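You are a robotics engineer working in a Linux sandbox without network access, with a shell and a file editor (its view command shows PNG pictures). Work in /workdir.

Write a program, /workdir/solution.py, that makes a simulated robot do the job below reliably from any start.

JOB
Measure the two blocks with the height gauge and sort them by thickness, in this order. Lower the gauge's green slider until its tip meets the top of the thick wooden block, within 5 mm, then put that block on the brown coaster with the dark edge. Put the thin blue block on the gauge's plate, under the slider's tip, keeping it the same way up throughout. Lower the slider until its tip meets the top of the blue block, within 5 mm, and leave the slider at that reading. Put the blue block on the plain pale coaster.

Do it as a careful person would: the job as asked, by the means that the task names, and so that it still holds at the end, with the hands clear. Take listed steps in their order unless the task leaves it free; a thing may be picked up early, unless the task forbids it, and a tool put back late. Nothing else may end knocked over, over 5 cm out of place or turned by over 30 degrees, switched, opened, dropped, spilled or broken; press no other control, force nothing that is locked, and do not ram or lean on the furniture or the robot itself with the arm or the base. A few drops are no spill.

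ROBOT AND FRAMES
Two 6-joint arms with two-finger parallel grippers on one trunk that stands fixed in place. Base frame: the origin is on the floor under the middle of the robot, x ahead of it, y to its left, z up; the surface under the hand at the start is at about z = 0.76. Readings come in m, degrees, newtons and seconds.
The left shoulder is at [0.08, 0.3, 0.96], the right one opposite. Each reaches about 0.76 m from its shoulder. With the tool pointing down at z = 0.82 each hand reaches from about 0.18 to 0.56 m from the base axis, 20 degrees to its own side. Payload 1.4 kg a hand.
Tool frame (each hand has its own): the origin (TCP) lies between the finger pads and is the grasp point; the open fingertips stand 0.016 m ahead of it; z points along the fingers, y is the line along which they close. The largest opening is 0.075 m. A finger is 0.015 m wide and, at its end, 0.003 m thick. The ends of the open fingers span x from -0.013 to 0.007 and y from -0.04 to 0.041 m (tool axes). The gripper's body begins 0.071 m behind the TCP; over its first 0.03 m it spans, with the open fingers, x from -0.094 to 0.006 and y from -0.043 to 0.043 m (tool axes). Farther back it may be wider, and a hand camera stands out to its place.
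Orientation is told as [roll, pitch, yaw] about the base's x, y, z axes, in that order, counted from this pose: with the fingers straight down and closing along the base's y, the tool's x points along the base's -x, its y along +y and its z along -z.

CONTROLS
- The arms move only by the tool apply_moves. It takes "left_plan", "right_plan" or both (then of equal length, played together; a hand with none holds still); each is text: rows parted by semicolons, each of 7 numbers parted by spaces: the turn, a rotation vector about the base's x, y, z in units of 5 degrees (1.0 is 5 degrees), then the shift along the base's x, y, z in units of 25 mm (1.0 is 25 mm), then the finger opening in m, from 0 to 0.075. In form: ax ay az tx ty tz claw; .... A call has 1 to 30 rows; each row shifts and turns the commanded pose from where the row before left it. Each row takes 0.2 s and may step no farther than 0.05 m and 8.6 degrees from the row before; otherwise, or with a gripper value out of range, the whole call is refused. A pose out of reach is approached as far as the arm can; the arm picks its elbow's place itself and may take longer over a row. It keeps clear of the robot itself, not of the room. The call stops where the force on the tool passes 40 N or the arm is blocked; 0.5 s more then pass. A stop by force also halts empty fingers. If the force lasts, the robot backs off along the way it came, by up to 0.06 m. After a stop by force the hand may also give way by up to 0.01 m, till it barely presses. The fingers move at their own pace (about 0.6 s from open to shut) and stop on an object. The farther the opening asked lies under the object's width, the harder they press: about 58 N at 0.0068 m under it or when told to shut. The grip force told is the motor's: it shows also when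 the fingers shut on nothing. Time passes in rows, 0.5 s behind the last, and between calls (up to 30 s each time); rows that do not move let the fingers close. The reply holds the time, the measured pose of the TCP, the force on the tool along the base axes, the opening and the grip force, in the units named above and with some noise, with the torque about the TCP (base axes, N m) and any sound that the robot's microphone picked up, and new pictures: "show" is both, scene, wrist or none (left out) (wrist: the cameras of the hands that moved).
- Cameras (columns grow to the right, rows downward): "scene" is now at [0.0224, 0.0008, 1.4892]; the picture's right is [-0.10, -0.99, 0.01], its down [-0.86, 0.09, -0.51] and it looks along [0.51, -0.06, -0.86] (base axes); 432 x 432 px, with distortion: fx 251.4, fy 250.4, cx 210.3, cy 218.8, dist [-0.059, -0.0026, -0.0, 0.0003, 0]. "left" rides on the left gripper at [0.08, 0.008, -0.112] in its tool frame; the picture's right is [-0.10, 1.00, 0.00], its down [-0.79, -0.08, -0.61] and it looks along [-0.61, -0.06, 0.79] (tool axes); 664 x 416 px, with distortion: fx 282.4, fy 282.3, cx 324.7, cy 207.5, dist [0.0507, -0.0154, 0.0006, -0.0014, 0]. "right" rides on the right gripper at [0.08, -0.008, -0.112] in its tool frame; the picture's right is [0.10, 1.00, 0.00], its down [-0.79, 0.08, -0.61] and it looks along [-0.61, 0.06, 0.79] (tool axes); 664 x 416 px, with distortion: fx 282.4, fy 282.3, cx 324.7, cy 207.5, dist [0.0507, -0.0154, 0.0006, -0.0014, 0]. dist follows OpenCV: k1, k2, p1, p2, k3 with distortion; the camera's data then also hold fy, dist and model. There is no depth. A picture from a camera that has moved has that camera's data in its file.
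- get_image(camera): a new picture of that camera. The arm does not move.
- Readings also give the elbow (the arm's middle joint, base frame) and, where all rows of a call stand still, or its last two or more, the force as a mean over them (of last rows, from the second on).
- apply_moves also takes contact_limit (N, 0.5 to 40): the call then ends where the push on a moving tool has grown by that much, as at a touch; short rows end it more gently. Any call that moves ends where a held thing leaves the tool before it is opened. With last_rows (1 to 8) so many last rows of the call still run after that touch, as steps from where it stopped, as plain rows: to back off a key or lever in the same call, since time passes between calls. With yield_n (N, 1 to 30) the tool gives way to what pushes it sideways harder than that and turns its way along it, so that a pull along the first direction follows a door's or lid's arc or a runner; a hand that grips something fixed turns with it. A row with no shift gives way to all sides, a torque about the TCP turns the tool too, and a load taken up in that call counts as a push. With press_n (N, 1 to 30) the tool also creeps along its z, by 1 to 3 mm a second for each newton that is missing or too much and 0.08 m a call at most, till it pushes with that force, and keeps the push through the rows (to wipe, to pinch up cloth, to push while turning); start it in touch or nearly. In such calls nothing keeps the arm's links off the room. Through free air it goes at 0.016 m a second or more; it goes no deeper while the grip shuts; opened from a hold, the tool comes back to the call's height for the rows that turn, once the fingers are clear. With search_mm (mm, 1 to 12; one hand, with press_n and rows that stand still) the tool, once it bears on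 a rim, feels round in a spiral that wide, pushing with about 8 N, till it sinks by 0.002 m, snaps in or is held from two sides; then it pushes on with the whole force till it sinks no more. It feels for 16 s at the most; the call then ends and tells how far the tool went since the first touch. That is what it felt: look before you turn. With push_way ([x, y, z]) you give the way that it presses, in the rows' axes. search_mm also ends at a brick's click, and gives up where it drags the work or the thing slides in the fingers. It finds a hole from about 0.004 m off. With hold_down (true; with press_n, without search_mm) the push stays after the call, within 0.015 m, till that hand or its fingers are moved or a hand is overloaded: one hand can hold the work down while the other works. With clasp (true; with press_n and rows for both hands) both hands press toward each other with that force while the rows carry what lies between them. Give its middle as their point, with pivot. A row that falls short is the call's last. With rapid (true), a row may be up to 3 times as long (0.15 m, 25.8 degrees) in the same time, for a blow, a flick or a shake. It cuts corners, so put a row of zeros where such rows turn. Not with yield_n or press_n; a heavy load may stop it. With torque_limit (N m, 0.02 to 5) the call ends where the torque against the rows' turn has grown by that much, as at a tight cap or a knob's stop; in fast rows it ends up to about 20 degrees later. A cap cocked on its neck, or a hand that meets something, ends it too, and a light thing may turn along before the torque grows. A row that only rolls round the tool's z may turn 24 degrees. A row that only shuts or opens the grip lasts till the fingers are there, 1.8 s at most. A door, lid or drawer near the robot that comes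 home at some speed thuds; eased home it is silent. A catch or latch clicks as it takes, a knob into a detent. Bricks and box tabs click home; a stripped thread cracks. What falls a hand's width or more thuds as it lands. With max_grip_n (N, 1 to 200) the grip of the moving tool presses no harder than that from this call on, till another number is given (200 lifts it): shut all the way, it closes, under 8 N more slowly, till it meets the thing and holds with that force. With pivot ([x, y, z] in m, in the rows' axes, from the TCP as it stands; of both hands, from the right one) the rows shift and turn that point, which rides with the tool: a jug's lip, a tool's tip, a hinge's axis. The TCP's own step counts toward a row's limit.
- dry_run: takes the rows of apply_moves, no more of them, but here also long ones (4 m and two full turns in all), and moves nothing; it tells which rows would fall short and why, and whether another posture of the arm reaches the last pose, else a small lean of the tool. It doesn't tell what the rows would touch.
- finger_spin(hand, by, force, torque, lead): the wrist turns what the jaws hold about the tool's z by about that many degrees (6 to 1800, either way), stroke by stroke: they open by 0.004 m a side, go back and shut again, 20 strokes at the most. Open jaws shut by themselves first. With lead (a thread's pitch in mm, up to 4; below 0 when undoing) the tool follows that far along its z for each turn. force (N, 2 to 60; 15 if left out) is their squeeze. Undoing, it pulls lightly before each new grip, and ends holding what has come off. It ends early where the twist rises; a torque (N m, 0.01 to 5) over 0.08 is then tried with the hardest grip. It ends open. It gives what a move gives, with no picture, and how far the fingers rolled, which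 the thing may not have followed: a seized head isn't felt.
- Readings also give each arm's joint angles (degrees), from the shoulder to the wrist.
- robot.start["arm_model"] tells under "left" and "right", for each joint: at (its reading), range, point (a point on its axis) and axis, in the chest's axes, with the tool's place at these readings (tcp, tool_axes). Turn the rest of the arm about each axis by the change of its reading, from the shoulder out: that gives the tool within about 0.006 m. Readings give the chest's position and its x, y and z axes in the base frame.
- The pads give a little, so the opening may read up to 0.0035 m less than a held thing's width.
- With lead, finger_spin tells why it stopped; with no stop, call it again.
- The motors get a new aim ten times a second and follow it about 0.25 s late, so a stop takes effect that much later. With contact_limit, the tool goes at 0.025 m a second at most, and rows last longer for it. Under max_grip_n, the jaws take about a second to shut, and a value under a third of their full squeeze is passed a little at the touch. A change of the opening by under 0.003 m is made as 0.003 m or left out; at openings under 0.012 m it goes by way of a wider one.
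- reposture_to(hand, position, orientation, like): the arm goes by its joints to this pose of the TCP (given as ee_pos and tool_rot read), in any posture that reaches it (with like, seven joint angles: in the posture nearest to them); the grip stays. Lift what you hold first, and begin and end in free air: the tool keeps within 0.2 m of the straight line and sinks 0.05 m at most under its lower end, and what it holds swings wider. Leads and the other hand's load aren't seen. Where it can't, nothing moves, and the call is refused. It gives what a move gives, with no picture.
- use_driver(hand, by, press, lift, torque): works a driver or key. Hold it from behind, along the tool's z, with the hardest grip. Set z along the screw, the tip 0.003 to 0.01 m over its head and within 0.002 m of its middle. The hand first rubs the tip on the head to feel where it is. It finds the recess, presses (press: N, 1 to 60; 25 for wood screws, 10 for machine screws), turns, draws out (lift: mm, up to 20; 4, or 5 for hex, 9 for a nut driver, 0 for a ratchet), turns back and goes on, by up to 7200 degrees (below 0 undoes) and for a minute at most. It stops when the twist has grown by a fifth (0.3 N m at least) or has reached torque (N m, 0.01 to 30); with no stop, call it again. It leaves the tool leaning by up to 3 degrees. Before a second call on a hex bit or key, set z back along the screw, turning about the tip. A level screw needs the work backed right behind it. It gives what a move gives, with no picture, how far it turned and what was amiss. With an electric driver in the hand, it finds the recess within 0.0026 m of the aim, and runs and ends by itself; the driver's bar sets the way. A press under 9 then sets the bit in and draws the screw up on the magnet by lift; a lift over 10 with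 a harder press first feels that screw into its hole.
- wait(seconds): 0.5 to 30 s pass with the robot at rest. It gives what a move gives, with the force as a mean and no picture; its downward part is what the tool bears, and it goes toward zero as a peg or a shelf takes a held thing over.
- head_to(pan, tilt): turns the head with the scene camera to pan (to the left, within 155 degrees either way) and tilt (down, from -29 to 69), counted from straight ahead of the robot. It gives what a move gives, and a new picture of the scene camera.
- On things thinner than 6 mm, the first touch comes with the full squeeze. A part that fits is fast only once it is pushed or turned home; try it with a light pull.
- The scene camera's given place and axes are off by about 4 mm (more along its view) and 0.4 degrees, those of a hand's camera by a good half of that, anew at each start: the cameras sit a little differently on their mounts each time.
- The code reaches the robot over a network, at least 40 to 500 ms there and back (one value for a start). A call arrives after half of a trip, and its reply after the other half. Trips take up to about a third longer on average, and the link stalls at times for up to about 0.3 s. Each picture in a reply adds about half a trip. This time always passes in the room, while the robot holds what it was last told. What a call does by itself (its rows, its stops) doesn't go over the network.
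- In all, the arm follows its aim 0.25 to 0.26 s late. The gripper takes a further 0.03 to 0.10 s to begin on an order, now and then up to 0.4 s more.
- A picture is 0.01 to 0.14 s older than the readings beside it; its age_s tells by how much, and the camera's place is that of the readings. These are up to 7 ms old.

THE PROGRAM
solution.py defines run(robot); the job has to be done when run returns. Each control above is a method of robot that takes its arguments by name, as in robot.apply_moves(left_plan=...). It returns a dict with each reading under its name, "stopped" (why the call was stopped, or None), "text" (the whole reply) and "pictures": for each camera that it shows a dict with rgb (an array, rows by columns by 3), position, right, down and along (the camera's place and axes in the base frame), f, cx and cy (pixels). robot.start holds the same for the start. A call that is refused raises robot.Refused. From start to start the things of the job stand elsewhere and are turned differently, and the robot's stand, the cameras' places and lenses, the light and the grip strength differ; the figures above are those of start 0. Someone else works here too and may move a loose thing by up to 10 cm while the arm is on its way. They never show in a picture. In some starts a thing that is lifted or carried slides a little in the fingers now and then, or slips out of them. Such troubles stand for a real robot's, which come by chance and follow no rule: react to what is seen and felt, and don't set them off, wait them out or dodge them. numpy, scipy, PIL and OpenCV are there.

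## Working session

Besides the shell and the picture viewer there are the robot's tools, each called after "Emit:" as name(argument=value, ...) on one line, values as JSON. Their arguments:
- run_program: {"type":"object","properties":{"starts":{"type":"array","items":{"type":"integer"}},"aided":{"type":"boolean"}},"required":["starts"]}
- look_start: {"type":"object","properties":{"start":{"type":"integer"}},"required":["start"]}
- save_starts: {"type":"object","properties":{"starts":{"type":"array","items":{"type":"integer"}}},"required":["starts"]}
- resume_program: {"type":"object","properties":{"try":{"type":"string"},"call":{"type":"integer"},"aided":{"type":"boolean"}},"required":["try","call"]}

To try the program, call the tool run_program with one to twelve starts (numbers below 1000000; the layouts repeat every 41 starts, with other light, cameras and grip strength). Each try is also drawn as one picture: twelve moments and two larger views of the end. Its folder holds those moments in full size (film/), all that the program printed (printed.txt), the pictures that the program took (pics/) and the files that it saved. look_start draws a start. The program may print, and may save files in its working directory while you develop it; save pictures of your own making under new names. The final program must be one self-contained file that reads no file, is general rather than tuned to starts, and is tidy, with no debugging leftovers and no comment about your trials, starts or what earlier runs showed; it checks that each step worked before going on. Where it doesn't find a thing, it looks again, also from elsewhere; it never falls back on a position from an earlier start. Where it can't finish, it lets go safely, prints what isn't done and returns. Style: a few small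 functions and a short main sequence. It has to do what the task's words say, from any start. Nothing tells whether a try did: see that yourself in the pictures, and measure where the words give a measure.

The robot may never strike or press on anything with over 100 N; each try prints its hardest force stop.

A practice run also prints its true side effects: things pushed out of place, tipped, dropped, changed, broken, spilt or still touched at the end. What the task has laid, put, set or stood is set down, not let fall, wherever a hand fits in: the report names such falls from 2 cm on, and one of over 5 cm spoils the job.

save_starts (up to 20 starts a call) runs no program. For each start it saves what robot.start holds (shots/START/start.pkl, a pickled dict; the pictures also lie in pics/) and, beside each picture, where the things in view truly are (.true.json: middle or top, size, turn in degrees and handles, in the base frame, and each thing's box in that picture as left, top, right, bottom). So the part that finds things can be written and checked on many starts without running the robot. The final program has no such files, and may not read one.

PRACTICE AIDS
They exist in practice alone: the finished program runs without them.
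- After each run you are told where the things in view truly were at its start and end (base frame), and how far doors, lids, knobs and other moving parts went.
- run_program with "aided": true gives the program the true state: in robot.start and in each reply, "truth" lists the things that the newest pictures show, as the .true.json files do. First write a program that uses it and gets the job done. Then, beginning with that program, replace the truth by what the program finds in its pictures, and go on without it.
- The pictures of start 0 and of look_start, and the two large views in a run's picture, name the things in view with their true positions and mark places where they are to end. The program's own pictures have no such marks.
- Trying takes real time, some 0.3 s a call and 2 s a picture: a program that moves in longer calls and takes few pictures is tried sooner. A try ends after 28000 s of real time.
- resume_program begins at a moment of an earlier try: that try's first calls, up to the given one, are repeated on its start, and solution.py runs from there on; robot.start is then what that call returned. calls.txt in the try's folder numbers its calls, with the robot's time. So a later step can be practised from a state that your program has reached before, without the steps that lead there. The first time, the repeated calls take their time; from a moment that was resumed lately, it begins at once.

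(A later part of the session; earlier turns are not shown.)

View /workdir/z.png

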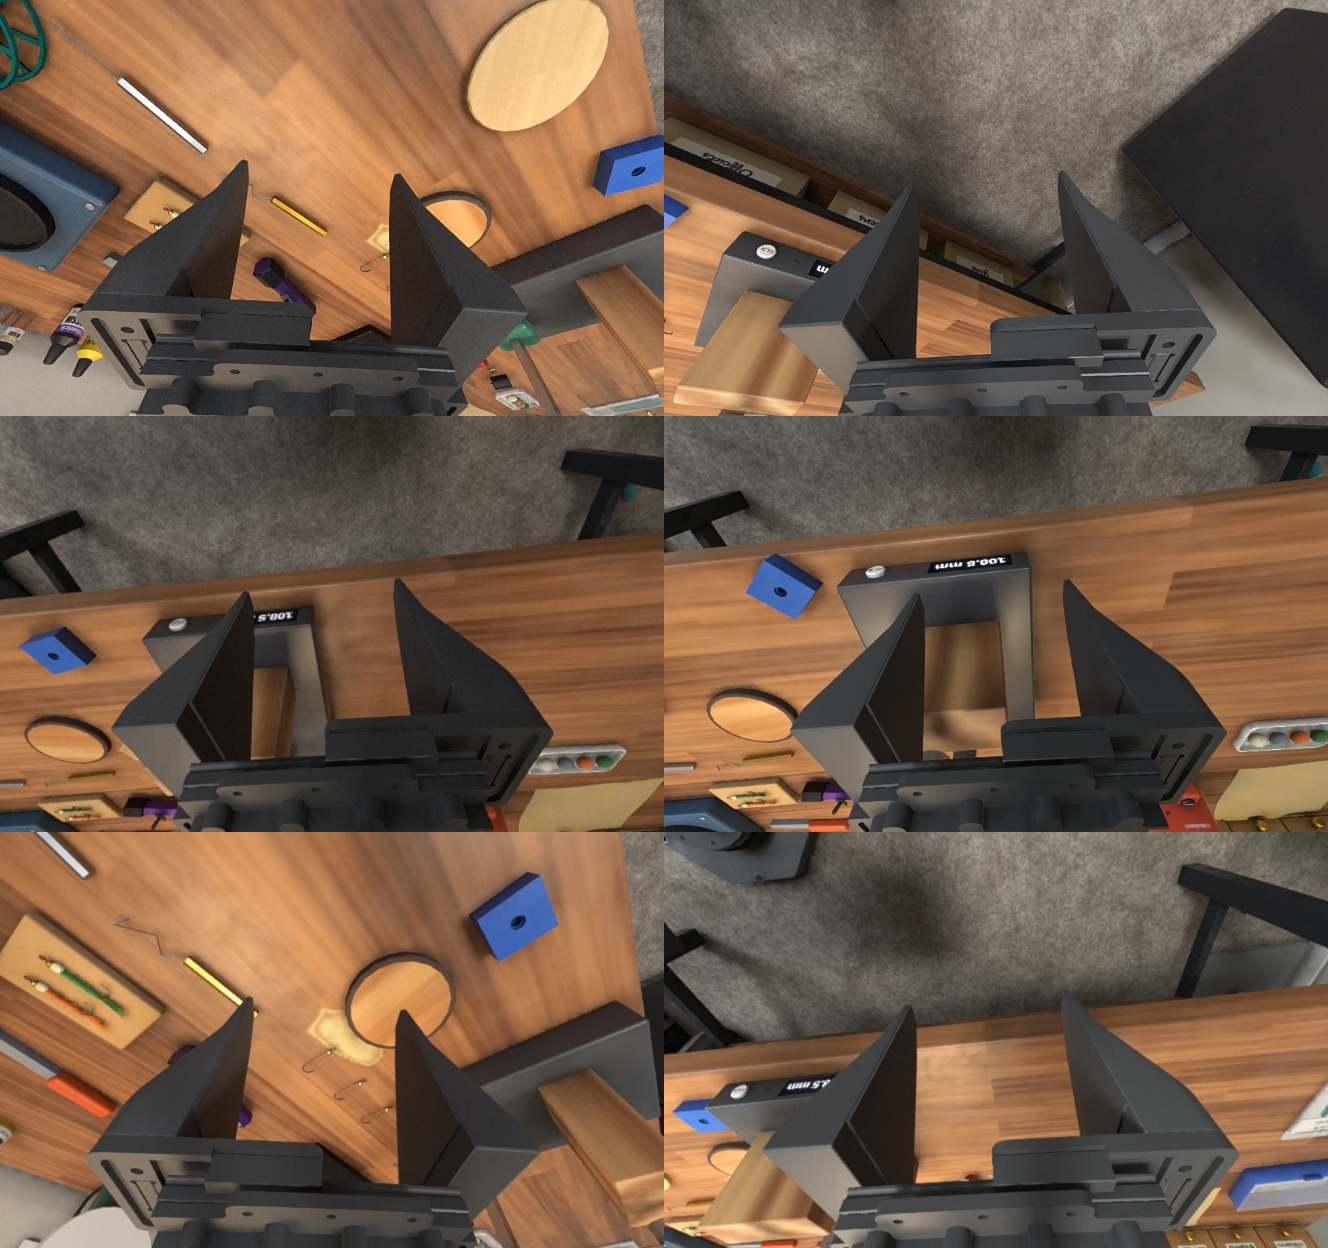

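```bash
cd /workdir; mkdir -p dev; cat > dev/base.py <<'E'
import pickle, numpy as np
from scipy.spatial.transform import Rotation as Rot
np.set_printoptions(precision=4,suppress=True,linewidth=160)
R0=np.diag([-1.,1,-1])
def rot_of(rpy): return Rot.from_euler('xyz',rpy,degrees=True).as_matrix()@R0
def rpy_of(R): return Rot.from_matrix(R@R0).as_euler('xyz',degrees=True)
def tilted(az,tilt,roll=0): return Rot.from_euler('ZY',[az,-tilt],degrees=True).as_matrix()@R0@Rot.from_euler('z',roll,degrees=True).as_matrix()
LOG=[]
class Bot:
    def __init__(s,robot):
        s.r=robot; s.last=robot.start; LOG.append(('start',robot.start))
        s.cmd={h:s.pose(h) for h in('left','right')}; s.claw={'left':.075,'right':.075}
    def pose(s,h): return np.array(s.last[h+'_ee_pos']),rot_of(s.last[h+'_tool_rot'])
    def note(s,tag,r):
        s.last={**s.last,**r}; LOG.append((tag,r)); return r
    def move(s,h,p,R=None,claw=None,step=.03,tag='',**kw):
        p0,Ra=s.cmd[h]; R=Ra if R is None else R; p=np.array(p,float)
        if claw is not None: s.claw[h]=claw
        w=Rot.from_matrix(R@Ra.T).as_rotvec(degrees=True); d=p-p0
        n=int(max(1,np.ceil(np.linalg.norm(d)/step),np.ceil(np.linalg.norm(w)/7)))
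        row=' '.join('%.4f'%x for x in [*(w/n/5),*(d/n/.025),s.claw[h]])
        k=0
        while k<n:
            m=min(30,n-k); k+=m
            r=s.note(tag,s.r.apply_moves(**{h+'_plan':';'.join([row]*m)},**(kw if k==n else {})))
        s.cmd[h]=(p,R); q,Q=s.pose(h)
        print(tag,h,'cmd',p,'err',(q-p)*1000,Rot.from_matrix(Q@R.T).as_rotvec(degrees=True).round(1),'F',r[h+'_contact_force'],'w',r[h+'_gripper_width'],r[h+'_grip_force'],r['stopped'],'t',r['t'])
        return r
    def repost(s,h,p,R,tag=''):
        r=s.note(tag,s.r.reposture_to(hand=h,position=list(map(float,p)),orientation=list(map(float,rpy_of(R)))))
        s.cmd[h]=(np.array(p,float),R); q,Q=s.pose(h)
        print(tag,h,'repost',p,'err',(q-p)*1000,Rot.from_matrix(Q@R.T).as_rotvec(degrees=True).round(1),r['stopped'])
    def pic(s,c,tag=''): return s.note('pic '+tag,s.r.get_image(camera=c))
def save(): pickle.dump(LOG,open('log.pkl','wb'))
def things(r):
    t=r['truth']
    return t
E
cat > dev/e1.py <<'E'
def run(robot):
    b=Bot(robot)
    print(type(robot.start['truth']), robot.start['truth'])
    try:
        G=np.array([.5515,.014,0]); U=np.array([.7071,-.7071,0]); V=np.array([.7071,.7071,0]); Z=np.array([0,0,1.])
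        g=lambda u,v,z:G+u*U+v*V+z*Z
        r=b.move('right',g(0,-.2,1.0),tilted(45,30),tag='v1',show='both'); print(r['text']); print(r.keys())
        b.move('right',g(0,-.15,1.0),tilted(45,60),tag='v2',show='wrist')
        b.move('right',g(0,-.12,.96),tilted(45,60),tag='v3',show='wrist')
        b.move('right',g(0.06,-.10,.96),tilted(45,60),tag='v4',show='wrist')
        b.move('right',g(0.06,-.10,.93),tilted(45,60),tag='v5',show='both')
        b.move('right',g(-0.04,-.10,.89),tilted(45,60),tag='v6',show='both')
        b.move('right',g(-0.04,-.12,1.0),tilted(45,30),tag='v7',show='wrist')
        b.move('right',[.4,-.3,1.0],tilted(0,30),tag='v8',show='wrist')
        b.move('left',g(-0.2,0,1.0),tilted(-45,45),tag='l1',show='wrist')
        b.move('left',g(-0.12,0,1.0),tilted(-45,45),tag='l2',show='wrist')
        b.move('left',g(-0.12,0,.94),tilted(-45,60),tag='l3',show='both')
        b.move('left',[.36,.1,1.1],tilted(-30,60),tag='l4',show='both')
        # look at the left gripper with the right camera
        b.move('right',[.38,-.08,1.2],tilted(60,60),tag='g1',show='both')
        b.move('left',[.36,.1,1.1],tilted(0,0),tag='g2',show='both'); b.pic('right')
        b.move('left',[.36,.1,1.1],tilted(-80,0),tag='g3',show='both'); b.pic('right')
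        b.move('left',[.36,.1,1.1],tilted(60,0),tag='g4',show='both'); b.pic('right')
        print(robot.dry_run(left_plan='0 0 0 20 0 0 0.075'))
    finally: save()
E
cat dev/base.py dev/e1.py > solution.py
```

```text
(no output)
```

Emit:
run_program(starts=[6], aided=true)

```text
start 6: the program ran to its end; ended at 38 s after 20 calls; force stops 0; side effects: none; picture: runs/004_start6/film.png
truly, at the start (base frame, m): gauge slider middle [0.579, -0.021, 0.926], slid to 0.0015 (shut 0.0, open 0.109); wood block middle [0.523, 0.042, 0.842], turned -135.0 degrees; coaster middle [0.46, -0.163, 0.765], turned -135.0 degrees; printed mounting block middle [0.418, -0.039, 0.768], turned -56.0 degrees; gauge plate top [0.527, 0.039, 0.795], turned -135.0 degrees; birch coaster blank middle [0.346, -0.276, 0.764], turned -52.0 degrees; whip finisher middle [0.438, -0.343, 0.764], turned -131.0 degrees; resin head fly middle [0.454, -0.428, 0.775], turned -135.0 degrees; dubbing pick middle [0.328, -0.442, 0.764], turned -140.0 degrees; bead head hook middle [0.528, -0.224, 0.762], turned 135.0 degrees; cork pad middle [0.467, -0.438, 0.766], turned -135.0 degrees; resin head fly middle [0.474, -0.448, 0.775], turned -135.0 degrees; ultraviolet torch switch middle [0.575, -0.337, 0.792], turned to -18.0 degrees (shut -18.0, open 18.0); ultraviolet torch middle [0.576, -0.336, 0.773], turned -60.0 degrees; gauge clear button middle [0.437, 0.058, 0.778], slid to -0.0 (shut 0.0, open 0.003); blue block hole neck middle [0.418, -0.039, 0.771], slid to -0.0 (shut 0.0, open 0.005)
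truly, at the end (base frame, m): gauge slider middle [0.579, -0.021, 0.926], slid to 0.0015 (shut 0.0, open 0.109); wood block middle [0.523, 0.042, 0.842], turned -135.0 degrees; coaster middle [0.46, -0.163, 0.765], turned -135.0 degrees; printed mounting block middle [0.418, -0.039, 0.768], turned -56.0 degrees; gauge plate top [0.527, 0.039, 0.795], turned -135.0 degrees; birch coaster blank middle [0.346, -0.276, 0.764], turned -52.0 degrees; gauge clear button middle [0.437, 0.058, 0.778], slid to -0.0 (shut 0.0, open 0.003); blue block hole neck middle [0.418, -0.039, 0.771], slid to -0.0 (shut 0.0, open 0.005); height gauge middle [0.552, 0.014, 0.89], turned -135.0 degrees
truly, parts that move: gauge slider slides from 0 (shut) to 109 (open) mm: 1.5 at the start, 1.5 to 1.5 on the way, 1.5 at the end; ultraviolet torch switch turns from -18 (shut) to 18 (open) degrees: -18 at the start, -18 to -18 on the way, -18 at the end; gauge clear button slides from 0 (shut) to 3 (open) mm: -0 at the start, -0 to -0 on the way, -0 at the end; blue block hole neck slides from 0 (shut) to 5 (open) mm: -0 at the start, -0 to -0 on the way, -0 at the end; rotary vise cam lever turns from 0 (shut) to 70 (open) degrees: 70 at the start, 70 to 70 on the way, 70 at the end; rotary vise crank turns from 0 (shut) to 360 (open) degrees: 0 at the start, 0 to 0 on the way, 0 at the end
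2.548 -0.6  ] [ 0.2  0.3 -0.1] F [-5.3, 3.1, -2.4] w 0.075 0.0 None t 20.6
l3 left cmd [0.4666 0.0989 0.94  ] err [ 1.752 -1.152 -0.7  ] [0.5 0.  0.1] F [3.1, -1.6, 0.9] w 0.075 0.0 None t 22.3
l4 left cmd [0.36 0.1  1.1 ] err [ 2.  -0.6 -5.5] [ 0.1  0.3 -0.4] F [0.5, 1.7, -3.1] w 0.075 0.2 None t 24.9
g1 right cmd [ 0.38 -0.08  1.2 ] err [ 0.7 -1.4 -2. ] [ 0.  -0.2 -0.5] F [-5.0, -1.8, -7.7] w 0.075 0.1 None t 28.2
g2 left cmd [0.36 0.1  1.1 ] err [-1.5  0.7 -1.1] [ -4.8 -19.2  -9.4] F [-3.9, 3.2, -4.2] w 0.075 0.1 None t 31.0
g3 left cmd [0.36 0.1  1.1 ] err [-2.8  0.8 -0.8] [-19.1  -7.2  40.9] F [-2.4, 0.0, -0.4] w 0.075 0.1 None t 33.8
g4 left cmd [0.36 0.1  1.1 ] err [ 0.6 -0.2 -6. ] [  7.2 -19.6 -55.2] F [2.5, -1.1, 1.7] w 0.075 0.1 None t 37.0
{'stopped': None, 'text': 'left hand would fall short: row 1 (row 1: joint 4 at its end (1 is at the shoulder); short by 0.488 m and 0.0 degrees; no clear posture reaches the last pose from here)', 'left hand would fall short': 'row 1 (row 1: joint 4 at its end (1 is at the shoulder); short by 0.488 m and 0.0 degrees; no clear posture reaches the last pose from here)', 'truth': [{'name': 'gauge slider', 'centre': [0.579, -0.021, 0.926], 'handles': [[0.566, -0.057, 0.929]], 'moves': 'slides', 'axis': [0.0, 0.0, -1.0], 'now': 0.0015, 'shut_open': [0.0, 0.109]}, {'name': 'wood block', 'centre': [0.523, 0.042, 0.842], 'size': [0.1, 0.045, 0.095], 'yaw': -135.0, 'tilt': 0, 'foot_top_z': [0.795, 0.89]}, {'name': 'coaster', 'centre': [0.46, -0.163, 0.765], 'size': [0.1, 0.098, 0.01], 'yaw': -135.0, 'tilt': 0, 'foot_top_z': [0.76, 0.77]}, {'name': 'printed mounting block', 'centre': [0.418, -0.039, 0.768], 'size': [0.042, 0.042, 0.016], 'yaw': -56.0, 'tilt': 0, 'foot_top_z': [0.76, 0.776]}, {'name': 'gauge plate', 'top': [0.527, 0.039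, 0.795], 'size': [0.06, 0.06], 'yaw': -135.0}, {'name': 'birch coaster blank', 'centre': [0.346, -0.276, 0.764], 'size': [0.09, 0.088, 0.008], 'yaw': -52.0, 'tilt': 0, 'foot_top_z': [0.76, 0.768]}, {'name': 'gauge clear button', 'centre': [0.437, 0.058, 0.778], 'handles': [[0.436, 0.059, 0.778]], 'moves': 'slides', 'axis': [0.71, -0.71, 0.0], 'now': -0.0, 'shut_open': [0.0, 0.003]}, {'name': 'blue block hole neck', 'centre': [0.418, -0.039, 0.771], 'moves': 'slides', 'axis': [0.0, 0.0, -1.0], 'now': -0.0, 'shut_open': [0.0, 0.005]}, {'name': 'height gauge', 'centre': [0.552, 0.014, 0.89], 'size': [0.16, 0.22, 0.26], 'yaw': -135.0, 'tilt': 0, 'foot_top_z': [0.76, 1.02]}], 'pictures': {}}
```

```bash
cd /workdir/runs/004_start6; ls . pics; cut -c1-250 printed.txt; cat calls.txt | cut -c1-200; python3 -c "
from PIL import Image
import glob
fs=sorted(glob.glob('pics/*right.png'))+sorted(glob.glob('pics/*left.png'))
print(fs)
for k in range(0,len(fs),6):
    W=Image.new('RGB',(664*2,416*3))
    for i,f in enumerate(fs[k:k+6]): W.paste(Image.open(f),(664*(i%2),416*(i//2)))
    W.save(f'/workdir/m{k//6}.png')"
```

```text
.:
calls.txt
film
film.png
log.pkl
pics
printed.txt
solution.py

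pics:
000_left.json
000_left.png
000_right.json
000_right.png
000_scene.json
000_scene.png
001_right.json
001_right.png
001_scene.json
001_scene.png
002_right.json
002_right.png
003_right.json
003_right.png
004_right.json
004_right.png
006_right.json
006_right.png
006_scene.json
006_scene.png
007_right.json
007_right.png
007_scene.json
007_scene.png
008_right.json
008_right.png
009_right.json
009_right.png
011_left.json
011_left.png
012_left.json
012_left.png
013_left.json
013_left.png
013_scene.json
013_scene.png
014_left.json
014_left.png
014_scene.json
014_scene.png
015_right.json
015_right.png
015_scene.json
015_scene.png
016_left.json
016_left.png
016_scene.json
016_scene.png
017_right.json
017_right.png
018_left.json
018_left.png
018_scene.json
018_scene.png
019_right.json
019_right.png
020_left.json
020_left.png
020_scene.json
020_scene.png
021_right.json
021_right.png
<class 'list'> [{'name': 'gauge slider', 'centre': [0.579, -0.021, 0.926], 'handles': [[0.566, -0.057, 0.929]], 'moves': 'slides', 'axis': [0.0, 0.0, -1.0], 'now': 0.0015, 'shut_open': [0.0, 0.109]}, {'name': 'wood block', 'centre': [0.523, 0.042, 0.
v1 right cmd [ 0.4101 -0.1274  1.    ] err [-0.38 -2.28 -5.8 ] [-0.7  1.3 -0.7] F [5.0, 2.6, 1.2] w 0.075 0.1 None t 2.3
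t: 2.3
left_ee_pos: [0.3962, 0.3032, 0.8903]
left_tool_rot: [0.4, 0.2, 0.0]
left_contact_force: [0.7, 0.2, -0.3]
left_wrist_torque: [0.04, 0.03, 0.01]
left_gripper_width: 0.075
left_grip_force: 0.0
left_joint angles: [-0.4, 26.5, 0.0, 92.5, 61.3, 90.4, -0.3]
left_elbow: [0.1981, 0.301, 1.196]
right_ee_pos: [0.4097, -0.1297, 0.9942]
right_tool_rot: [0.5, -28.6, 44.1]
right_contact_force: [5.0, 2.6, 1.2]
right_wrist_torque: [-0.06, 0.08, -0.07]
right_gripper_width: 0.075
right_grip_force: 0.1
right_joint angles: [23.6, 9.8, 0.0, 92.3, 50.9, 79.9, -18.1]
right_elbow: [0.1199, -0.274, 1.2199]
right joints allow a turn about the tool's z of: [140.0, -100.0]
chest position: [-0.0001, 0.0001, 0.9601]
chest axes: [[1.0, 0.0, 0.0], [0.0, 1.0, 0.0], [0.0, 0.0, 1.0]]
head pan, tilt: [-9.6, 62.0]
dict_keys(['stopped', 'text', 't', 'left_ee_pos', 'left_tool_rot', 'left_contact_force', 'left_wrist_torque', 'left_gripper_width', 'left_grip_force', 'left_joint angles', 'left_elbow', 'right_ee_pos', 'right_tool_rot', 'right_contact_force', 'right_
v2 right cmd [ 0.4454 -0.0921  1.    ] err [ 0.165  1.465 -3.4  ] [-0.6  0.6 -0. ] F [0.5, -0.2, 0.5] w 0.075 0.1 None t 4.6
v3 right cmd [ 0.4666 -0.0709  0.96  ] err [-0.748 -1.648  3.   ] [-0.  -0.3 -0.1] F [0.9, -1.4, 2.6] w 0.075 0.0 None t 6.0
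v4 right cmd [ 0.5232 -0.0991  0.96  ] err [-0.716  0.436  1.9  ] [ 0.1 -0.3 -0.3] F [-4.1, -0.7, -0.2] w 0.075 0.1 None t 7.7
v5 right cmd [ 0.5232 -0.0991  0.93  ] err [0.484 1.536 4.9  ] [ 0.2 -0.3 -0.1] F [0.6, 0.9, 3.9] w 0.075 0.0 None t 8.9
v6 right cmd [ 0.4525 -0.0284  0.89  ] err [ 2.294 -0.574 -1.   ] [-0.1  0.2  0.3] F [3.8, 0.7, 0.2] w 0.075 0.0 None t 11.0
v7 right cmd [ 0.4384 -0.0426  1.    ] err [ 0.736 -1.432  2.3  ] [ 0.6 -0.2 -0.2] F [-6.6, -4.9, -4.5] w 0.075 0.0 None t 13.2
v8 right cmd [ 0.4 -0.3  1. ] err [ 1.6 -0.6  0.1] [-0.1  0.5  0.6] F [3.3, 0.8, 1.6] w 0.075 0.0 None t 16.1
l1 left cmd [0.4101 0.1554 1.    ] err [-0.98  2.78 -1.5 ] [0.3 0.4 0.8] F [4.8, -0.1, 2.9] w 0.075 0.1 None t 19.0
l2 left cmd [0.4666 0.0989 1.    ] err [-7.148  2.548 -0.6  ] [ 0.2  0.3 -0.1] F [-5.3, 3.1, -2.4] w 0.075 0.0 None t 20.6
l3 left cmd [0.4666 0.0989 0.94  ] err [ 1.752 -1.152 -0.7  ] [0.5 0.  0.1] F [3.1, -1.6, 0.9] w 0.075 0.0 None t 22.3
l4 left cmd [0.36 0.1  1.1 ] err [ 2.  -0.6 -5.5] [ 0.1  0.3 -0.4] F [0.5, 1.7, -3.1] w 0.075 0.2 None t 24.9
g1 right cmd [ 0.38 -0.08  1.2 ] err [ 0.7 -1.4 -2. ] [ 0.  -0.2 -0.5] F [-5.0, -1.8, -7.7] w 0.075 0.1 None t 28.2
g2 left cmd [0.36 0.1  1.1 ] err [-1.5  0.7 -1.1] [ -4.8 -19.2  -9.4] F [-3.9, 3.2, -4.2] w 0.075 0.1 None t 31.0
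g3 left cmd [0.36 0.1  1.1 ] err [-2.8  0.8 -0.8] [-19.1  -7.2  40.9] F [-2.4, 0.0, -0.4] w 0.075 0.1 None t 33.8
g4 left cmd [0.36 0.1  1.1 ] err [ 0.6 -0.2 -6. ] [  7.2 -19.6 -55.2] F [2.5, -1.1, 1.7] w 0.075 0.1 None t 37.0
{'stopped': None, 'text': 'left hand would fall short: row 1 (row 1: joint 4 at its end (1 is at the shoulder); short by 0.488 m and 0.0 degrees; no clear posture reaches the last pose from here)', 'left hand would fall short': 'row 1 (row 1: joint 4
1 2.3 s apply_moves
2 4.6 s apply_moves
3 6.0 s apply_moves
4 7.7 s apply_moves
5 8.9 s apply_moves
6 11.0 s apply_moves
7 13.2 s apply_moves
8 16.1 s apply_moves
9 19.0 s apply_moves
10 20.6 s apply_moves
11 22.3 s apply_moves
12 24.9 s apply_moves
13 28.2 s apply_moves
14 31.0 s apply_moves
15 31.7 s get_image
16 33.8 s apply_moves
17 34.5 s get_image
18 37.0 s apply_moves
19 37.7 s get_image
20 38.2 s dry_run
['pics/000_right.png', 'pics/001_right.png', 'pics/002_right.png', 'pics/003_right.png', 'pics/004_right.png', 'pics/006_right.png', 'pics/007_right.png', 'pics/008_right.png', 'pics/009_right.png', 'pics/015_right.png', 'pics/017_right.png', 'pics/019_right.png', 'pics/021_right.png', 'pics/000_left.png', 'pics/011_left.png', 'pics/012_left.png', 'pics/013_left.png', 'pics/014_left.png', 'pics/016_left.png', 'pics/018_left.png', 'pics/020_left.png']
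```

View /workdir/runs/004_start6/film.png

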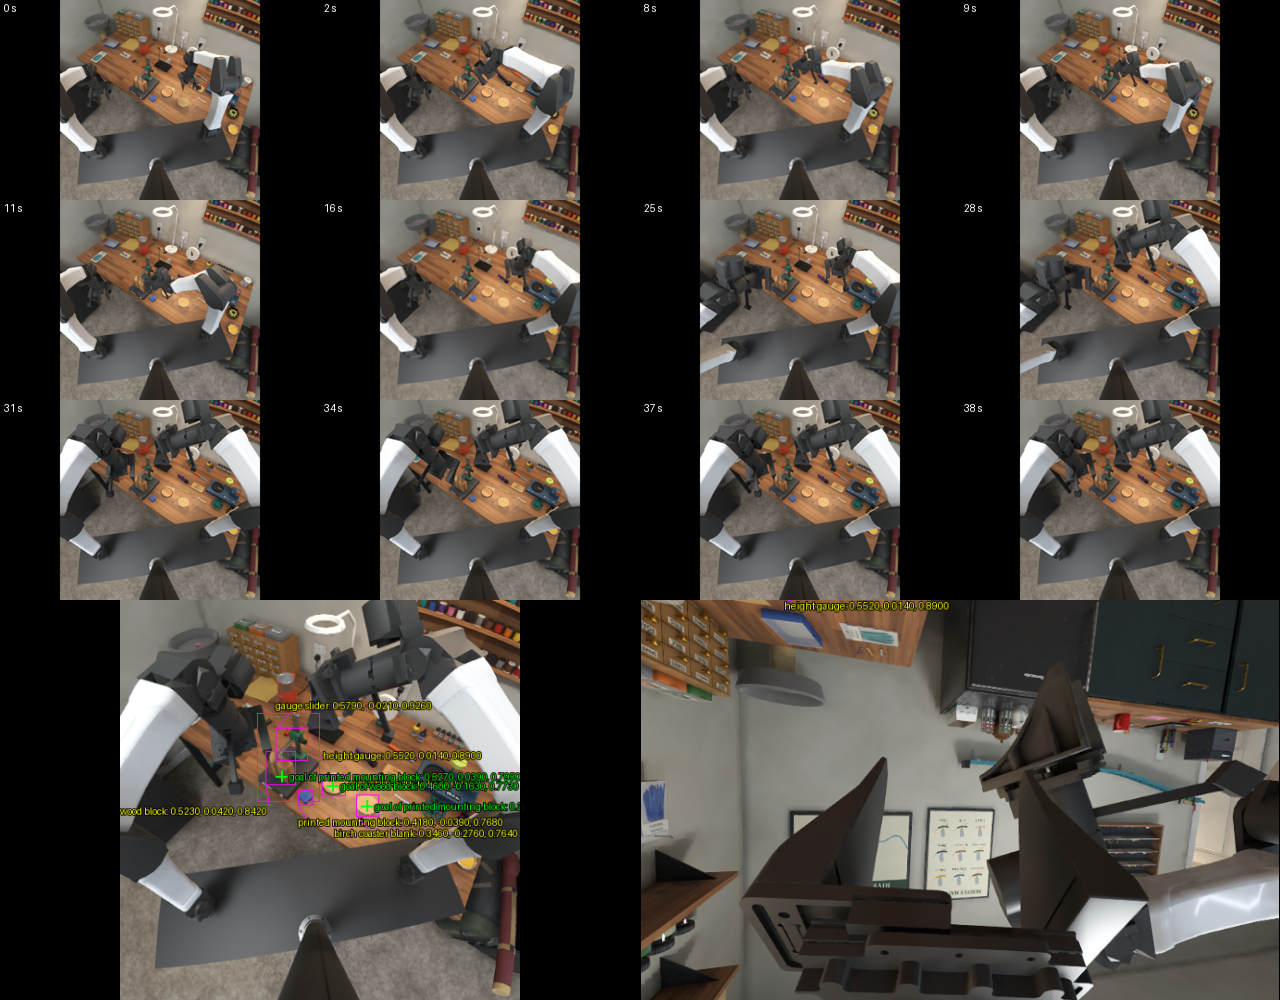

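View /workdir/m0.png

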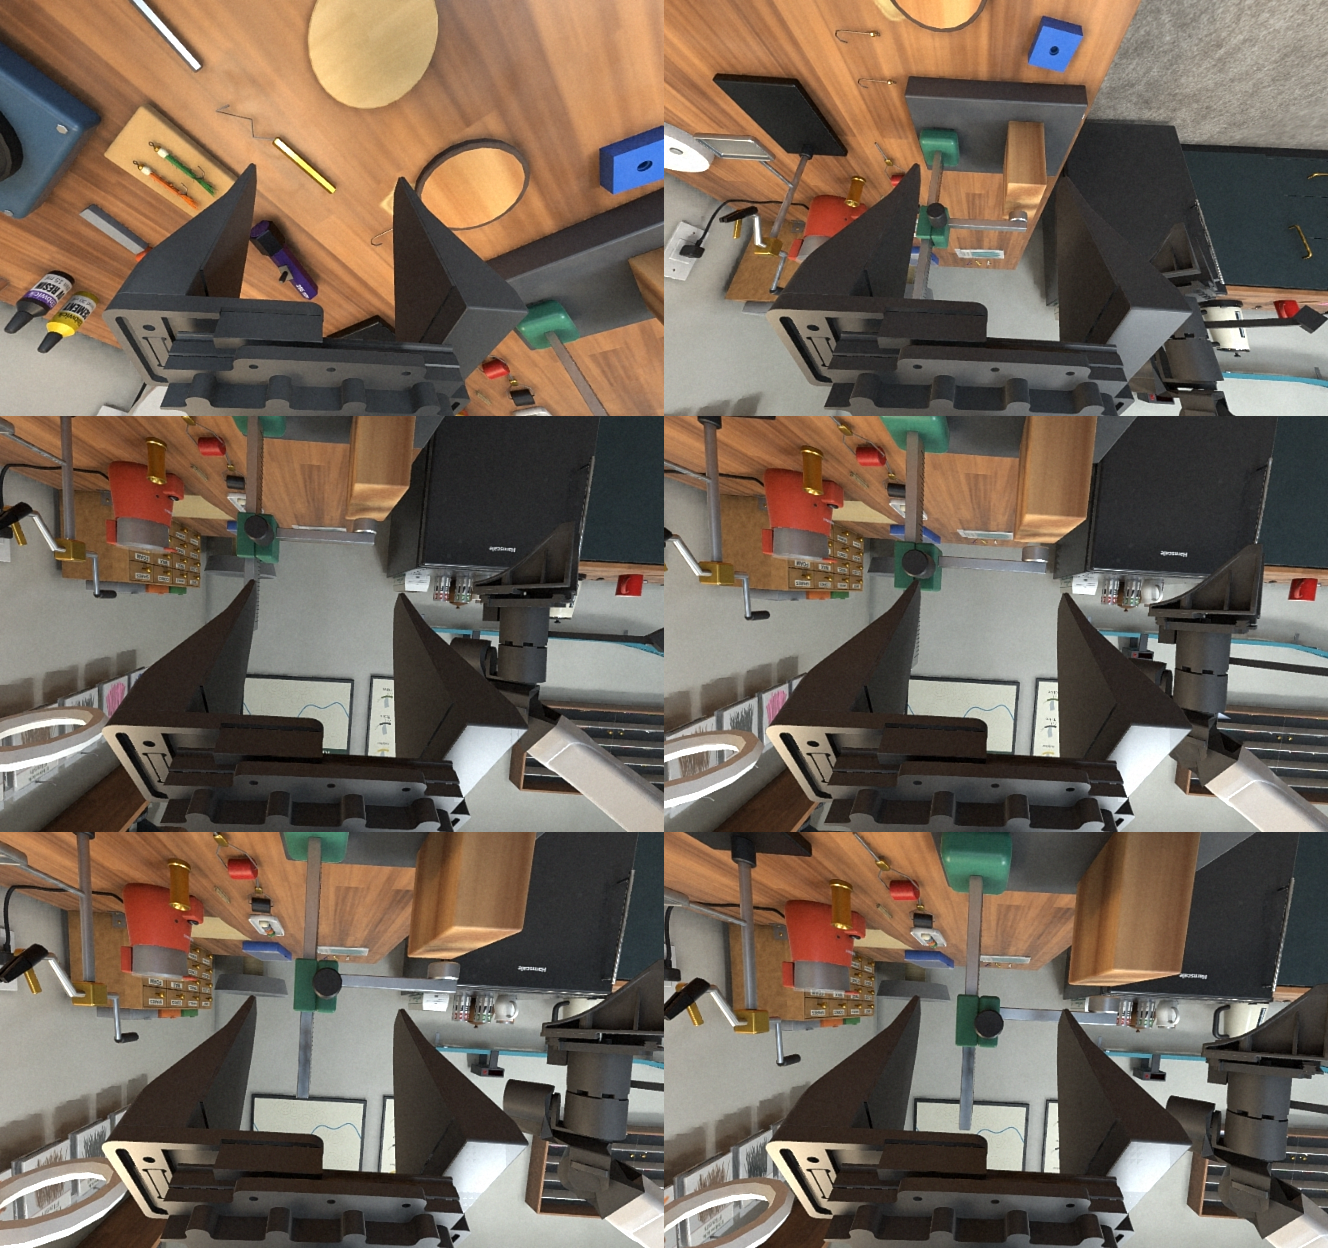

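View /workdir/m1.png

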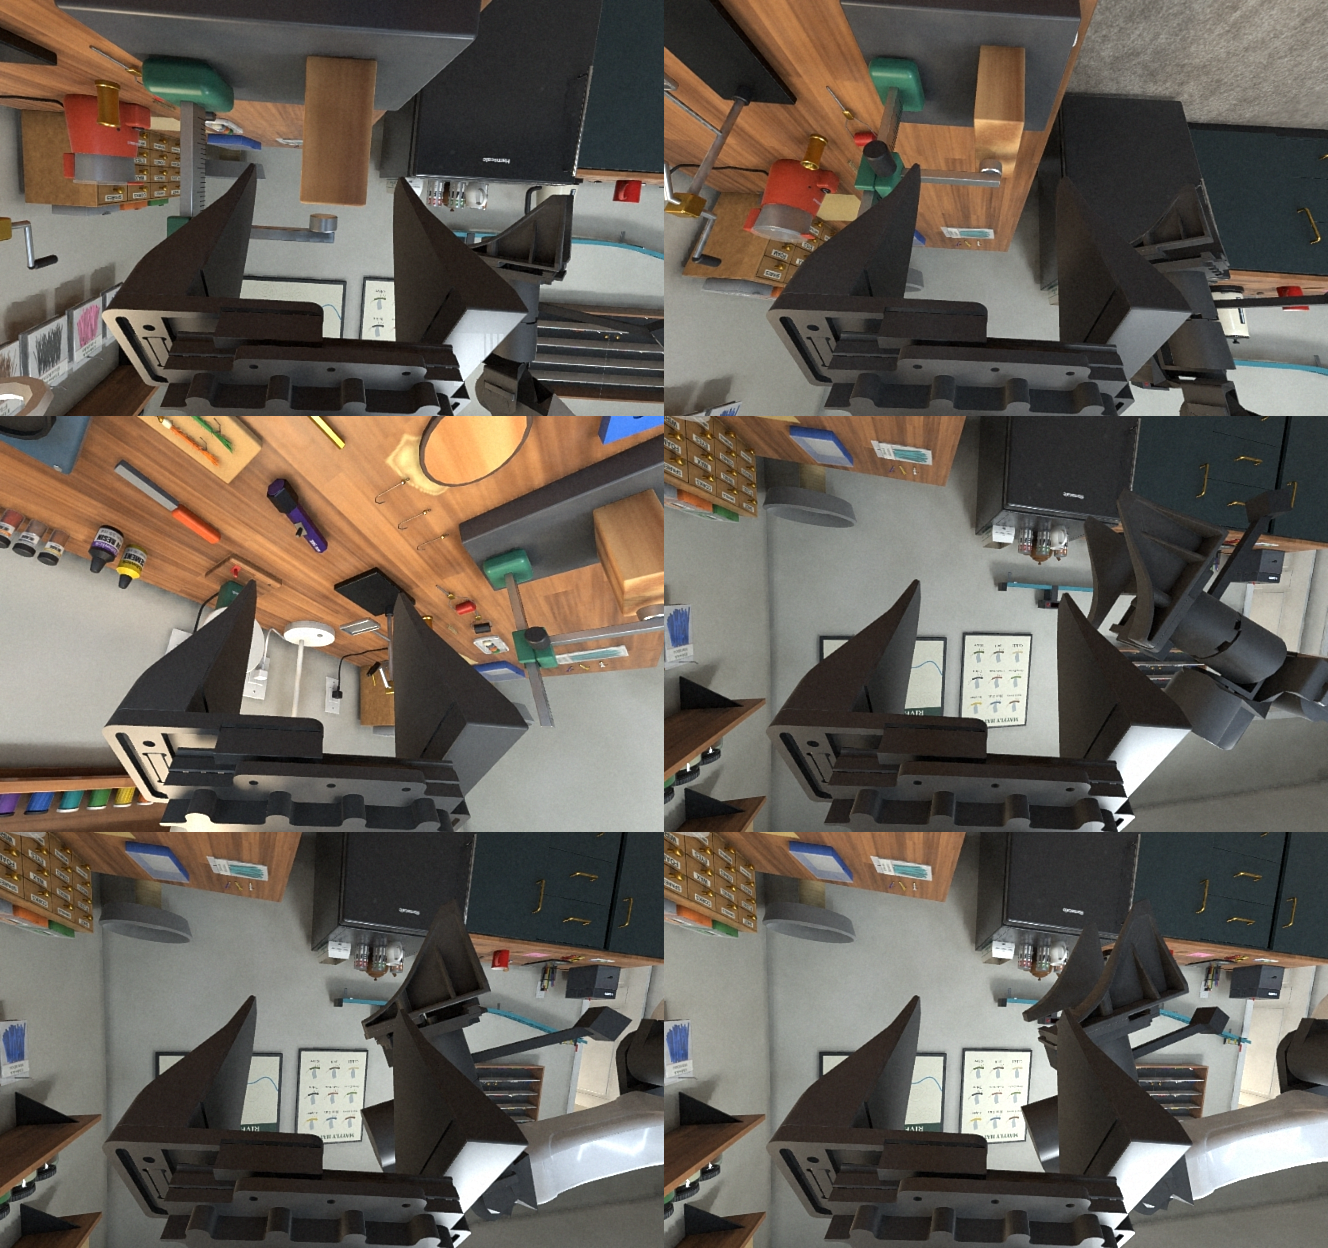

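View /workdir/m2.png

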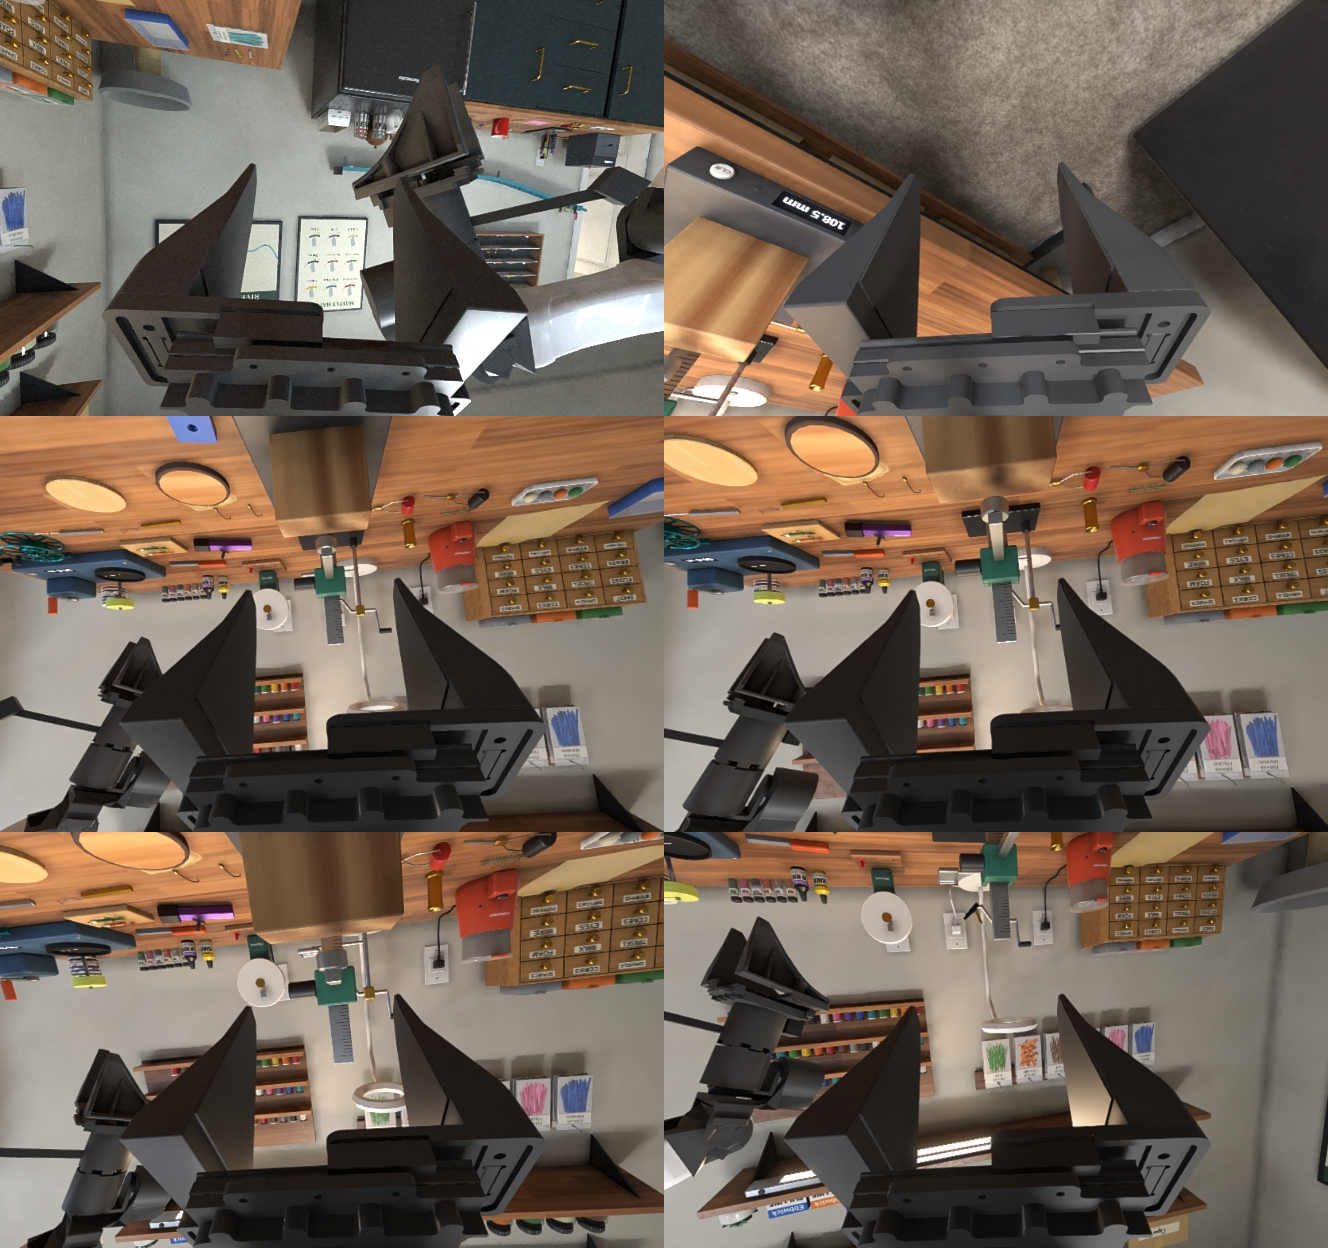

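```bash
cd /workdir; cat > dev/e2.py <<'E'
def run(robot):
    b=Bot(robot)
    try:
        for w in (.075,.042,.016,0.0):
            b.move('right',[.4,-.3,.95],tilted(0,0),claw=w,tag='own%g'%w); b.move('right',[.4,-.3,.95],tag='own%g'%w,show='wrist')
        b.move('right',[.42,-.12,1.2],tilted(60,45),claw=0.0,tag='g1')
        # left gripper side-on
        b.move('left',[.50,.06,1.02],tilted(-30,60),tag='g2',show='both'); b.pic('right','side open')
        b.move('left',[.50,.06,1.02],tilted(-30,60),claw=.042,tag='g2'); b.pic('right','side 42')
        b.move('left',[.50,.06,1.05],tilted(-30,60,90),claw=.075,tag='g3',show='both'); b.pic('right','roll90')
        b.move('left',[.50,.06,1.05],tilted(-30,60,90),claw=.042,tag='g3'); b.pic('right','roll90 42')
        b.move('left',[.50,.06,1.05],tilted(-30,60,0),claw=.075,tag='g3')
        b.move('left',[.50,.06,1.05],tilted(-30,60,-90),claw=.075,tag='g3',show='both'); b.pic('right','roll-90')
        b.move('left',[.50,.06,1.05],tilted(-30,60,-90),claw=.0,tag='g3'); b.pic('right','roll-90 0')
        b.move('right',[.42,-.3,1.1],tilted(0,45),claw=0.075,tag='g1')
        b.move('left',[.35,-.02,1.25],tilted(-60,90,-90),claw=.075,tag='s1',show='scene')
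        b.move('left',[.35,-.02,1.25],tilted(-60,90,0),claw=.075,tag='s1',show='scene')
        b.move('left',[.35,-.02,1.25],tilted(-60,90,60),claw=.075,tag='s1',show='scene')
    finally: save()
E
cat dev/base.py dev/e2.py > solution.py
```

```text
(no output)
```

Emit:
run_program(starts=[9], aided=true)

```text
start 9: the program ran to its end; ended at 39 s after 26 calls; force stops 0; side effects: none; picture: runs/005_start9/film.png
truly, at the start (base frame, m): gauge slider middle [0.721, -0.021, 0.926], slid to 0.0015 (shut 0.0, open 0.109); wood block middle [0.665, 0.042, 0.842], turned -135.0 degrees; coaster middle [0.59, -0.107, 0.765], turned -23.0 degrees; printed mounting block middle [0.467, -0.146, 0.768], turned 27.0 degrees; gauge plate top [0.668, 0.039, 0.795], turned -135.0 degrees; birch coaster blank middle [0.338, -0.223, 0.764], turned 37.0 degrees; dubbing pick middle [0.469, -0.442, 0.764], turned -140.0 degrees; blue block hole neck middle [0.467, -0.146, 0.771], slid to -0.0 (shut 0.0, open 0.005); whip finisher middle [0.58, -0.343, 0.764], turned -131.0 degrees; fly reel middle [0.423, -0.536, 0.783], turned -135.0 degrees; cork pad middle [0.608, -0.438, 0.766], turned -135.0 degrees; bead head hook middle [0.67, -0.224, 0.762], turned 135.0 degrees; gauge clear button middle [0.579, 0.058, 0.778], slid to -0.0 (shut 0.0, open 0.003); ultraviolet torch middle [0.718, -0.336, 0.773], turned -60.0 degrees; line wax tin middle [0.212, -0.566, 0.77], turned -135.0 degrees; line winder cradle middle [0.566, -0.594, 0.794], turned to 0.0 degrees (shut 0.0, open 360.0)
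truly, at the end (base frame, m): gauge slider middle [0.721, -0.021, 0.926], slid to 0.0015 (shut 0.0, open 0.109); wood block middle [0.665, 0.042, 0.842], turned -135.0 degrees; coaster middle [0.59, -0.107, 0.765], turned -23.0 degrees; printed mounting block middle [0.467, -0.146, 0.768], turned 27.0 degrees; gauge plate top [0.668, 0.039, 0.795], turned -135.0 degrees; birch coaster blank middle [0.338, -0.223, 0.764], turned 37.0 degrees; dubbing pick middle [0.469, -0.442, 0.764], turned -140.0 degrees; whip finisher middle [0.58, -0.343, 0.764], turned -131.0 degrees; resin head fly middle [0.595, -0.428, 0.775], turned -135.0 degrees; fly reel middle [0.423, -0.536, 0.783], turned -135.0 degrees; resin head fly middle [0.615, -0.448, 0.775], turned -135.0 degrees; cork pad middle [0.608, -0.438, 0.766], turned -135.0 degrees; bead head hook middle [0.67, -0.224, 0.762], turned 135.0 degrees; ultraviolet torch switch middle [0.716, -0.337, 0.792], turned to -18.0 degrees (shut -18.0, open 18.0); line winder cradle middle [0.566, -0.594, 0.794], turned to 0.0 degrees (shut 0.0, open 360.0); ultraviolet torch middle [0.718, -0.336, 0.773], turned -60.0 degrees
truly, parts that move: gauge slider slides from 0 (shut) to 109 (open) mm: 1.5 at the start, 1.5 to 1.5 on the way, 1.5 at the end; blue block hole neck slides from 0 (shut) to 5 (open) mm: -0 at the start, -0 to -0 on the way, -0 at the end; gauge clear button slides from 0 (shut) to 3 (open) mm: -0 at the start, -0 to -0 on the way, -0 at the end; line winder cradle turns from 0 (shut) to 360 (open) degrees: 0 at the start, 0 to 0 on the way, 0 at the end; ultraviolet torch switch turns from -18 (shut) to 18 (open) degrees: -18 at the start, -18 to -18 on the way, -18 at the end; line winder crank turns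 from 0 (shut) to 360 (open) degrees: 0 at the start, 0 to 0 on the way, 0 at the end
own0.075 right cmd [ 0.4  -0.3   0.95] err [-2.2 -0.6 -6.7] [0.1 1.1 0.1] F [1.2, -0.1, -1.9] w 0.075 0.0 None t 1.2
own0.075 right cmd [ 0.4  -0.3   0.95] err [-2.  -0.5 -6.7] [0.1 1.  0.1] F [0.0, -0.1, -1.5] w 0.075 0.1 None t 2.0
own0.042 right cmd [ 0.4  -0.3   0.95] err [-1.4 -0.4 -5.5] [0.1 0.9 0.1] F [1.2, 0.0, -1.3] w 0.042 0.0 None t 3.1
own0.042 right cmd [ 0.4  -0.3   0.95] err [-1.4 -0.4 -5.4] [0.1 0.9 0.1] F [0.5, -1.0, -0.8] w 0.042 0.1 None t 4.0
own0.016 right cmd [ 0.4  -0.3   0.95] err [-1.2 -0.1 -5.1] [0.1 0.8 0.2] F [2.1, -0.1, -0.7] w 0.016 0.0 None t 5.1
own0.016 right cmd [ 0.4  -0.3   0.95] err [-1.2 -0.1 -5.1] [0.1 0.7 0.2] F [2.5, 0.2, -1.2] w 0.016 0.1 None t 5.9
own0 right cmd [ 0.4  -0.3   0.95] err [-1.6 -0.5 -3.9] [0.1 0.9 0.1] F [-1.4, 0.8, -2.2] w 0.0 46.0 None t 7.0
own0 right cmd [ 0.4  -0.3   0.95] err [-1.6 -0.5 -3.8] [0.1 0.9 0.1] F [-1.4, -0.2, -1.9] w 0.0 45.7 None t 7.9
g1 right cmd [ 0.42 -0.12  1.2 ] err [ -2.1 -23.4 -33.2] [-2.8  4.9 -7.8] F [-4.5, -0.8, -4.7] w 0.0 45.7 None t 10.6
g2 left cmd [0.5  0.06 1.02] err [ 0.9 -0.4  5. ] [-0.3 -0.4  0.3] F [-0.4, 0.7, 1.4] w 0.075 0.1 None t 13.3
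g2 left cmd [0.5  0.06 1.02] err [ 0.8 -0.6  4.9] [-0.3 -0.3  0.1] F [-1.1, 0.7, -0.1] w 0.042 0.1 None t 14.6
g3 left cmd [0.5  0.06 1.05] err [ 2.1  0.4 -4.4] [ 0.1  0.8 -0. ] F [-0.3, -0.7, -0.2] w 0.075 0.1 None t 18.1
g3 left cmd [0.5  0.06 1.05] err [ 2.3  0.3 -4.1] [-0.   0.6 -0. ] F [3.2, -1.5, 1.2] w 0.042 0.2 None t 19.4
g3 left cmd [0.5  0.06 1.05] err [-0.6 -0.6  1.3] [ 0.2 -0.5 -0. ] F [-5.2, 3.5, -3.0] w 0.075 0.1 None t 22.9
g3 left cmd [0.5  0.06 1.05] err [ 1.5 -0.9 -5.3] [ 0.4  0.7 -0.2] F [3.2, -2.3, 2.0] w 0.075 0.0 None t 26.1
g3 left cmd [0.5  0.06 1.05] err [ 1.1 -0.9 -5.8] [ 0.4  0.6 -0.2] F [3.2, -1.7, -0.2] w 0.0 40.5 None t 27.7
g1 right cmd [ 0.42 -0.3   1.1 ] err [ -3.8 -20.3 -33.1] [ 2.6  5.3 -6.5] F [3.9, -1.0, 3.0] w 0.075 0.0 None t 30.3
s1 left cmd [ 0.35 -0.02  1.25] err [ 4.7 -0.5 -9.2] [0.9 1.1 0.6] F [0.4, 0.7, -4.4] w 0.0745 0.0 None t 32.7
s1 left cmd [ 0.35 -0.02  1.25] err [ 3.3 -1.7 -6. ] [ 0.2  0.7 -0. ] F [3.2, -0.8, 0.5] w 0.0745 0.0 None t 36.0
s1 left cmd [ 0.35 -0.02  1.25] err [ 1.7 -1.4 -3.6] [ 0.4  0.6 -0. ] F [1.4, -1.8, 4.1] w 0.0745 0.1 None t 38.6
```

```bash
cd /workdir; cat > dev/view.py <<'E'
import pickle,sys,numpy as np
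from PIL import Image,ImageDraw
def sheet(items,out,cols=2):
    w=max(i.shape[1] for _,i in items); h=max(i.shape[0] for _,i in items)
    W=Image.new('RGB',(w*cols,h*((len(items)+cols-1)//cols))); d=ImageDraw.Draw(W)
    for k,(t,i) in enumerate(items):
        W.paste(Image.fromarray(i),(w*(k%cols),h*(k//cols))); d.text((w*(k%cols)+3,h*(k//cols)+3),t,fill=(255,255,0))
    W.save(out)
def pics(run,cam=None):
    L=pickle.load(open(f'/workdir/runs/{run}/log.pkl','rb'))
    return [(k,t,c,p,r) for k,(t,r) in enumerate(L) for c,p in r.get('pictures',{}).items() if cam is None or c in cam]
E
python3 -c "
import sys; sys.path.insert(0,'dev')
from view import *
P=pics('005_start9',['right'])
print([(k,t) for k,t,c,p,r in P])
g=lambda a:(255*(a/255.)**.6).astype('uint8')
sheet([(f'{k} {t}',g(p['rgb'])) for k,t,c,p,r in P[1:5]],'m0.png')
sheet([(f'{k} {t}',g(p['rgb'])) for k,t,c,p,r in P[5:11]],'m1.png')
P=pics('005_start9',['scene'])
sheet([(f'{k} {t}',g(p['rgb'])) for k,t,c,p,r in P[1:]],'m2.png',3)
"
```

```text
[(0, 'start'), (2, 'own0.075'), (4, 'own0.042'), (6, 'own0.016'), (8, 'own0'), (11, 'pic side open'), (13, 'pic side 42'), (15, 'pic roll90'), (17, 'pic roll90 42'), (20, 'pic roll-90'), (22, 'pic roll-90 0')]
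```

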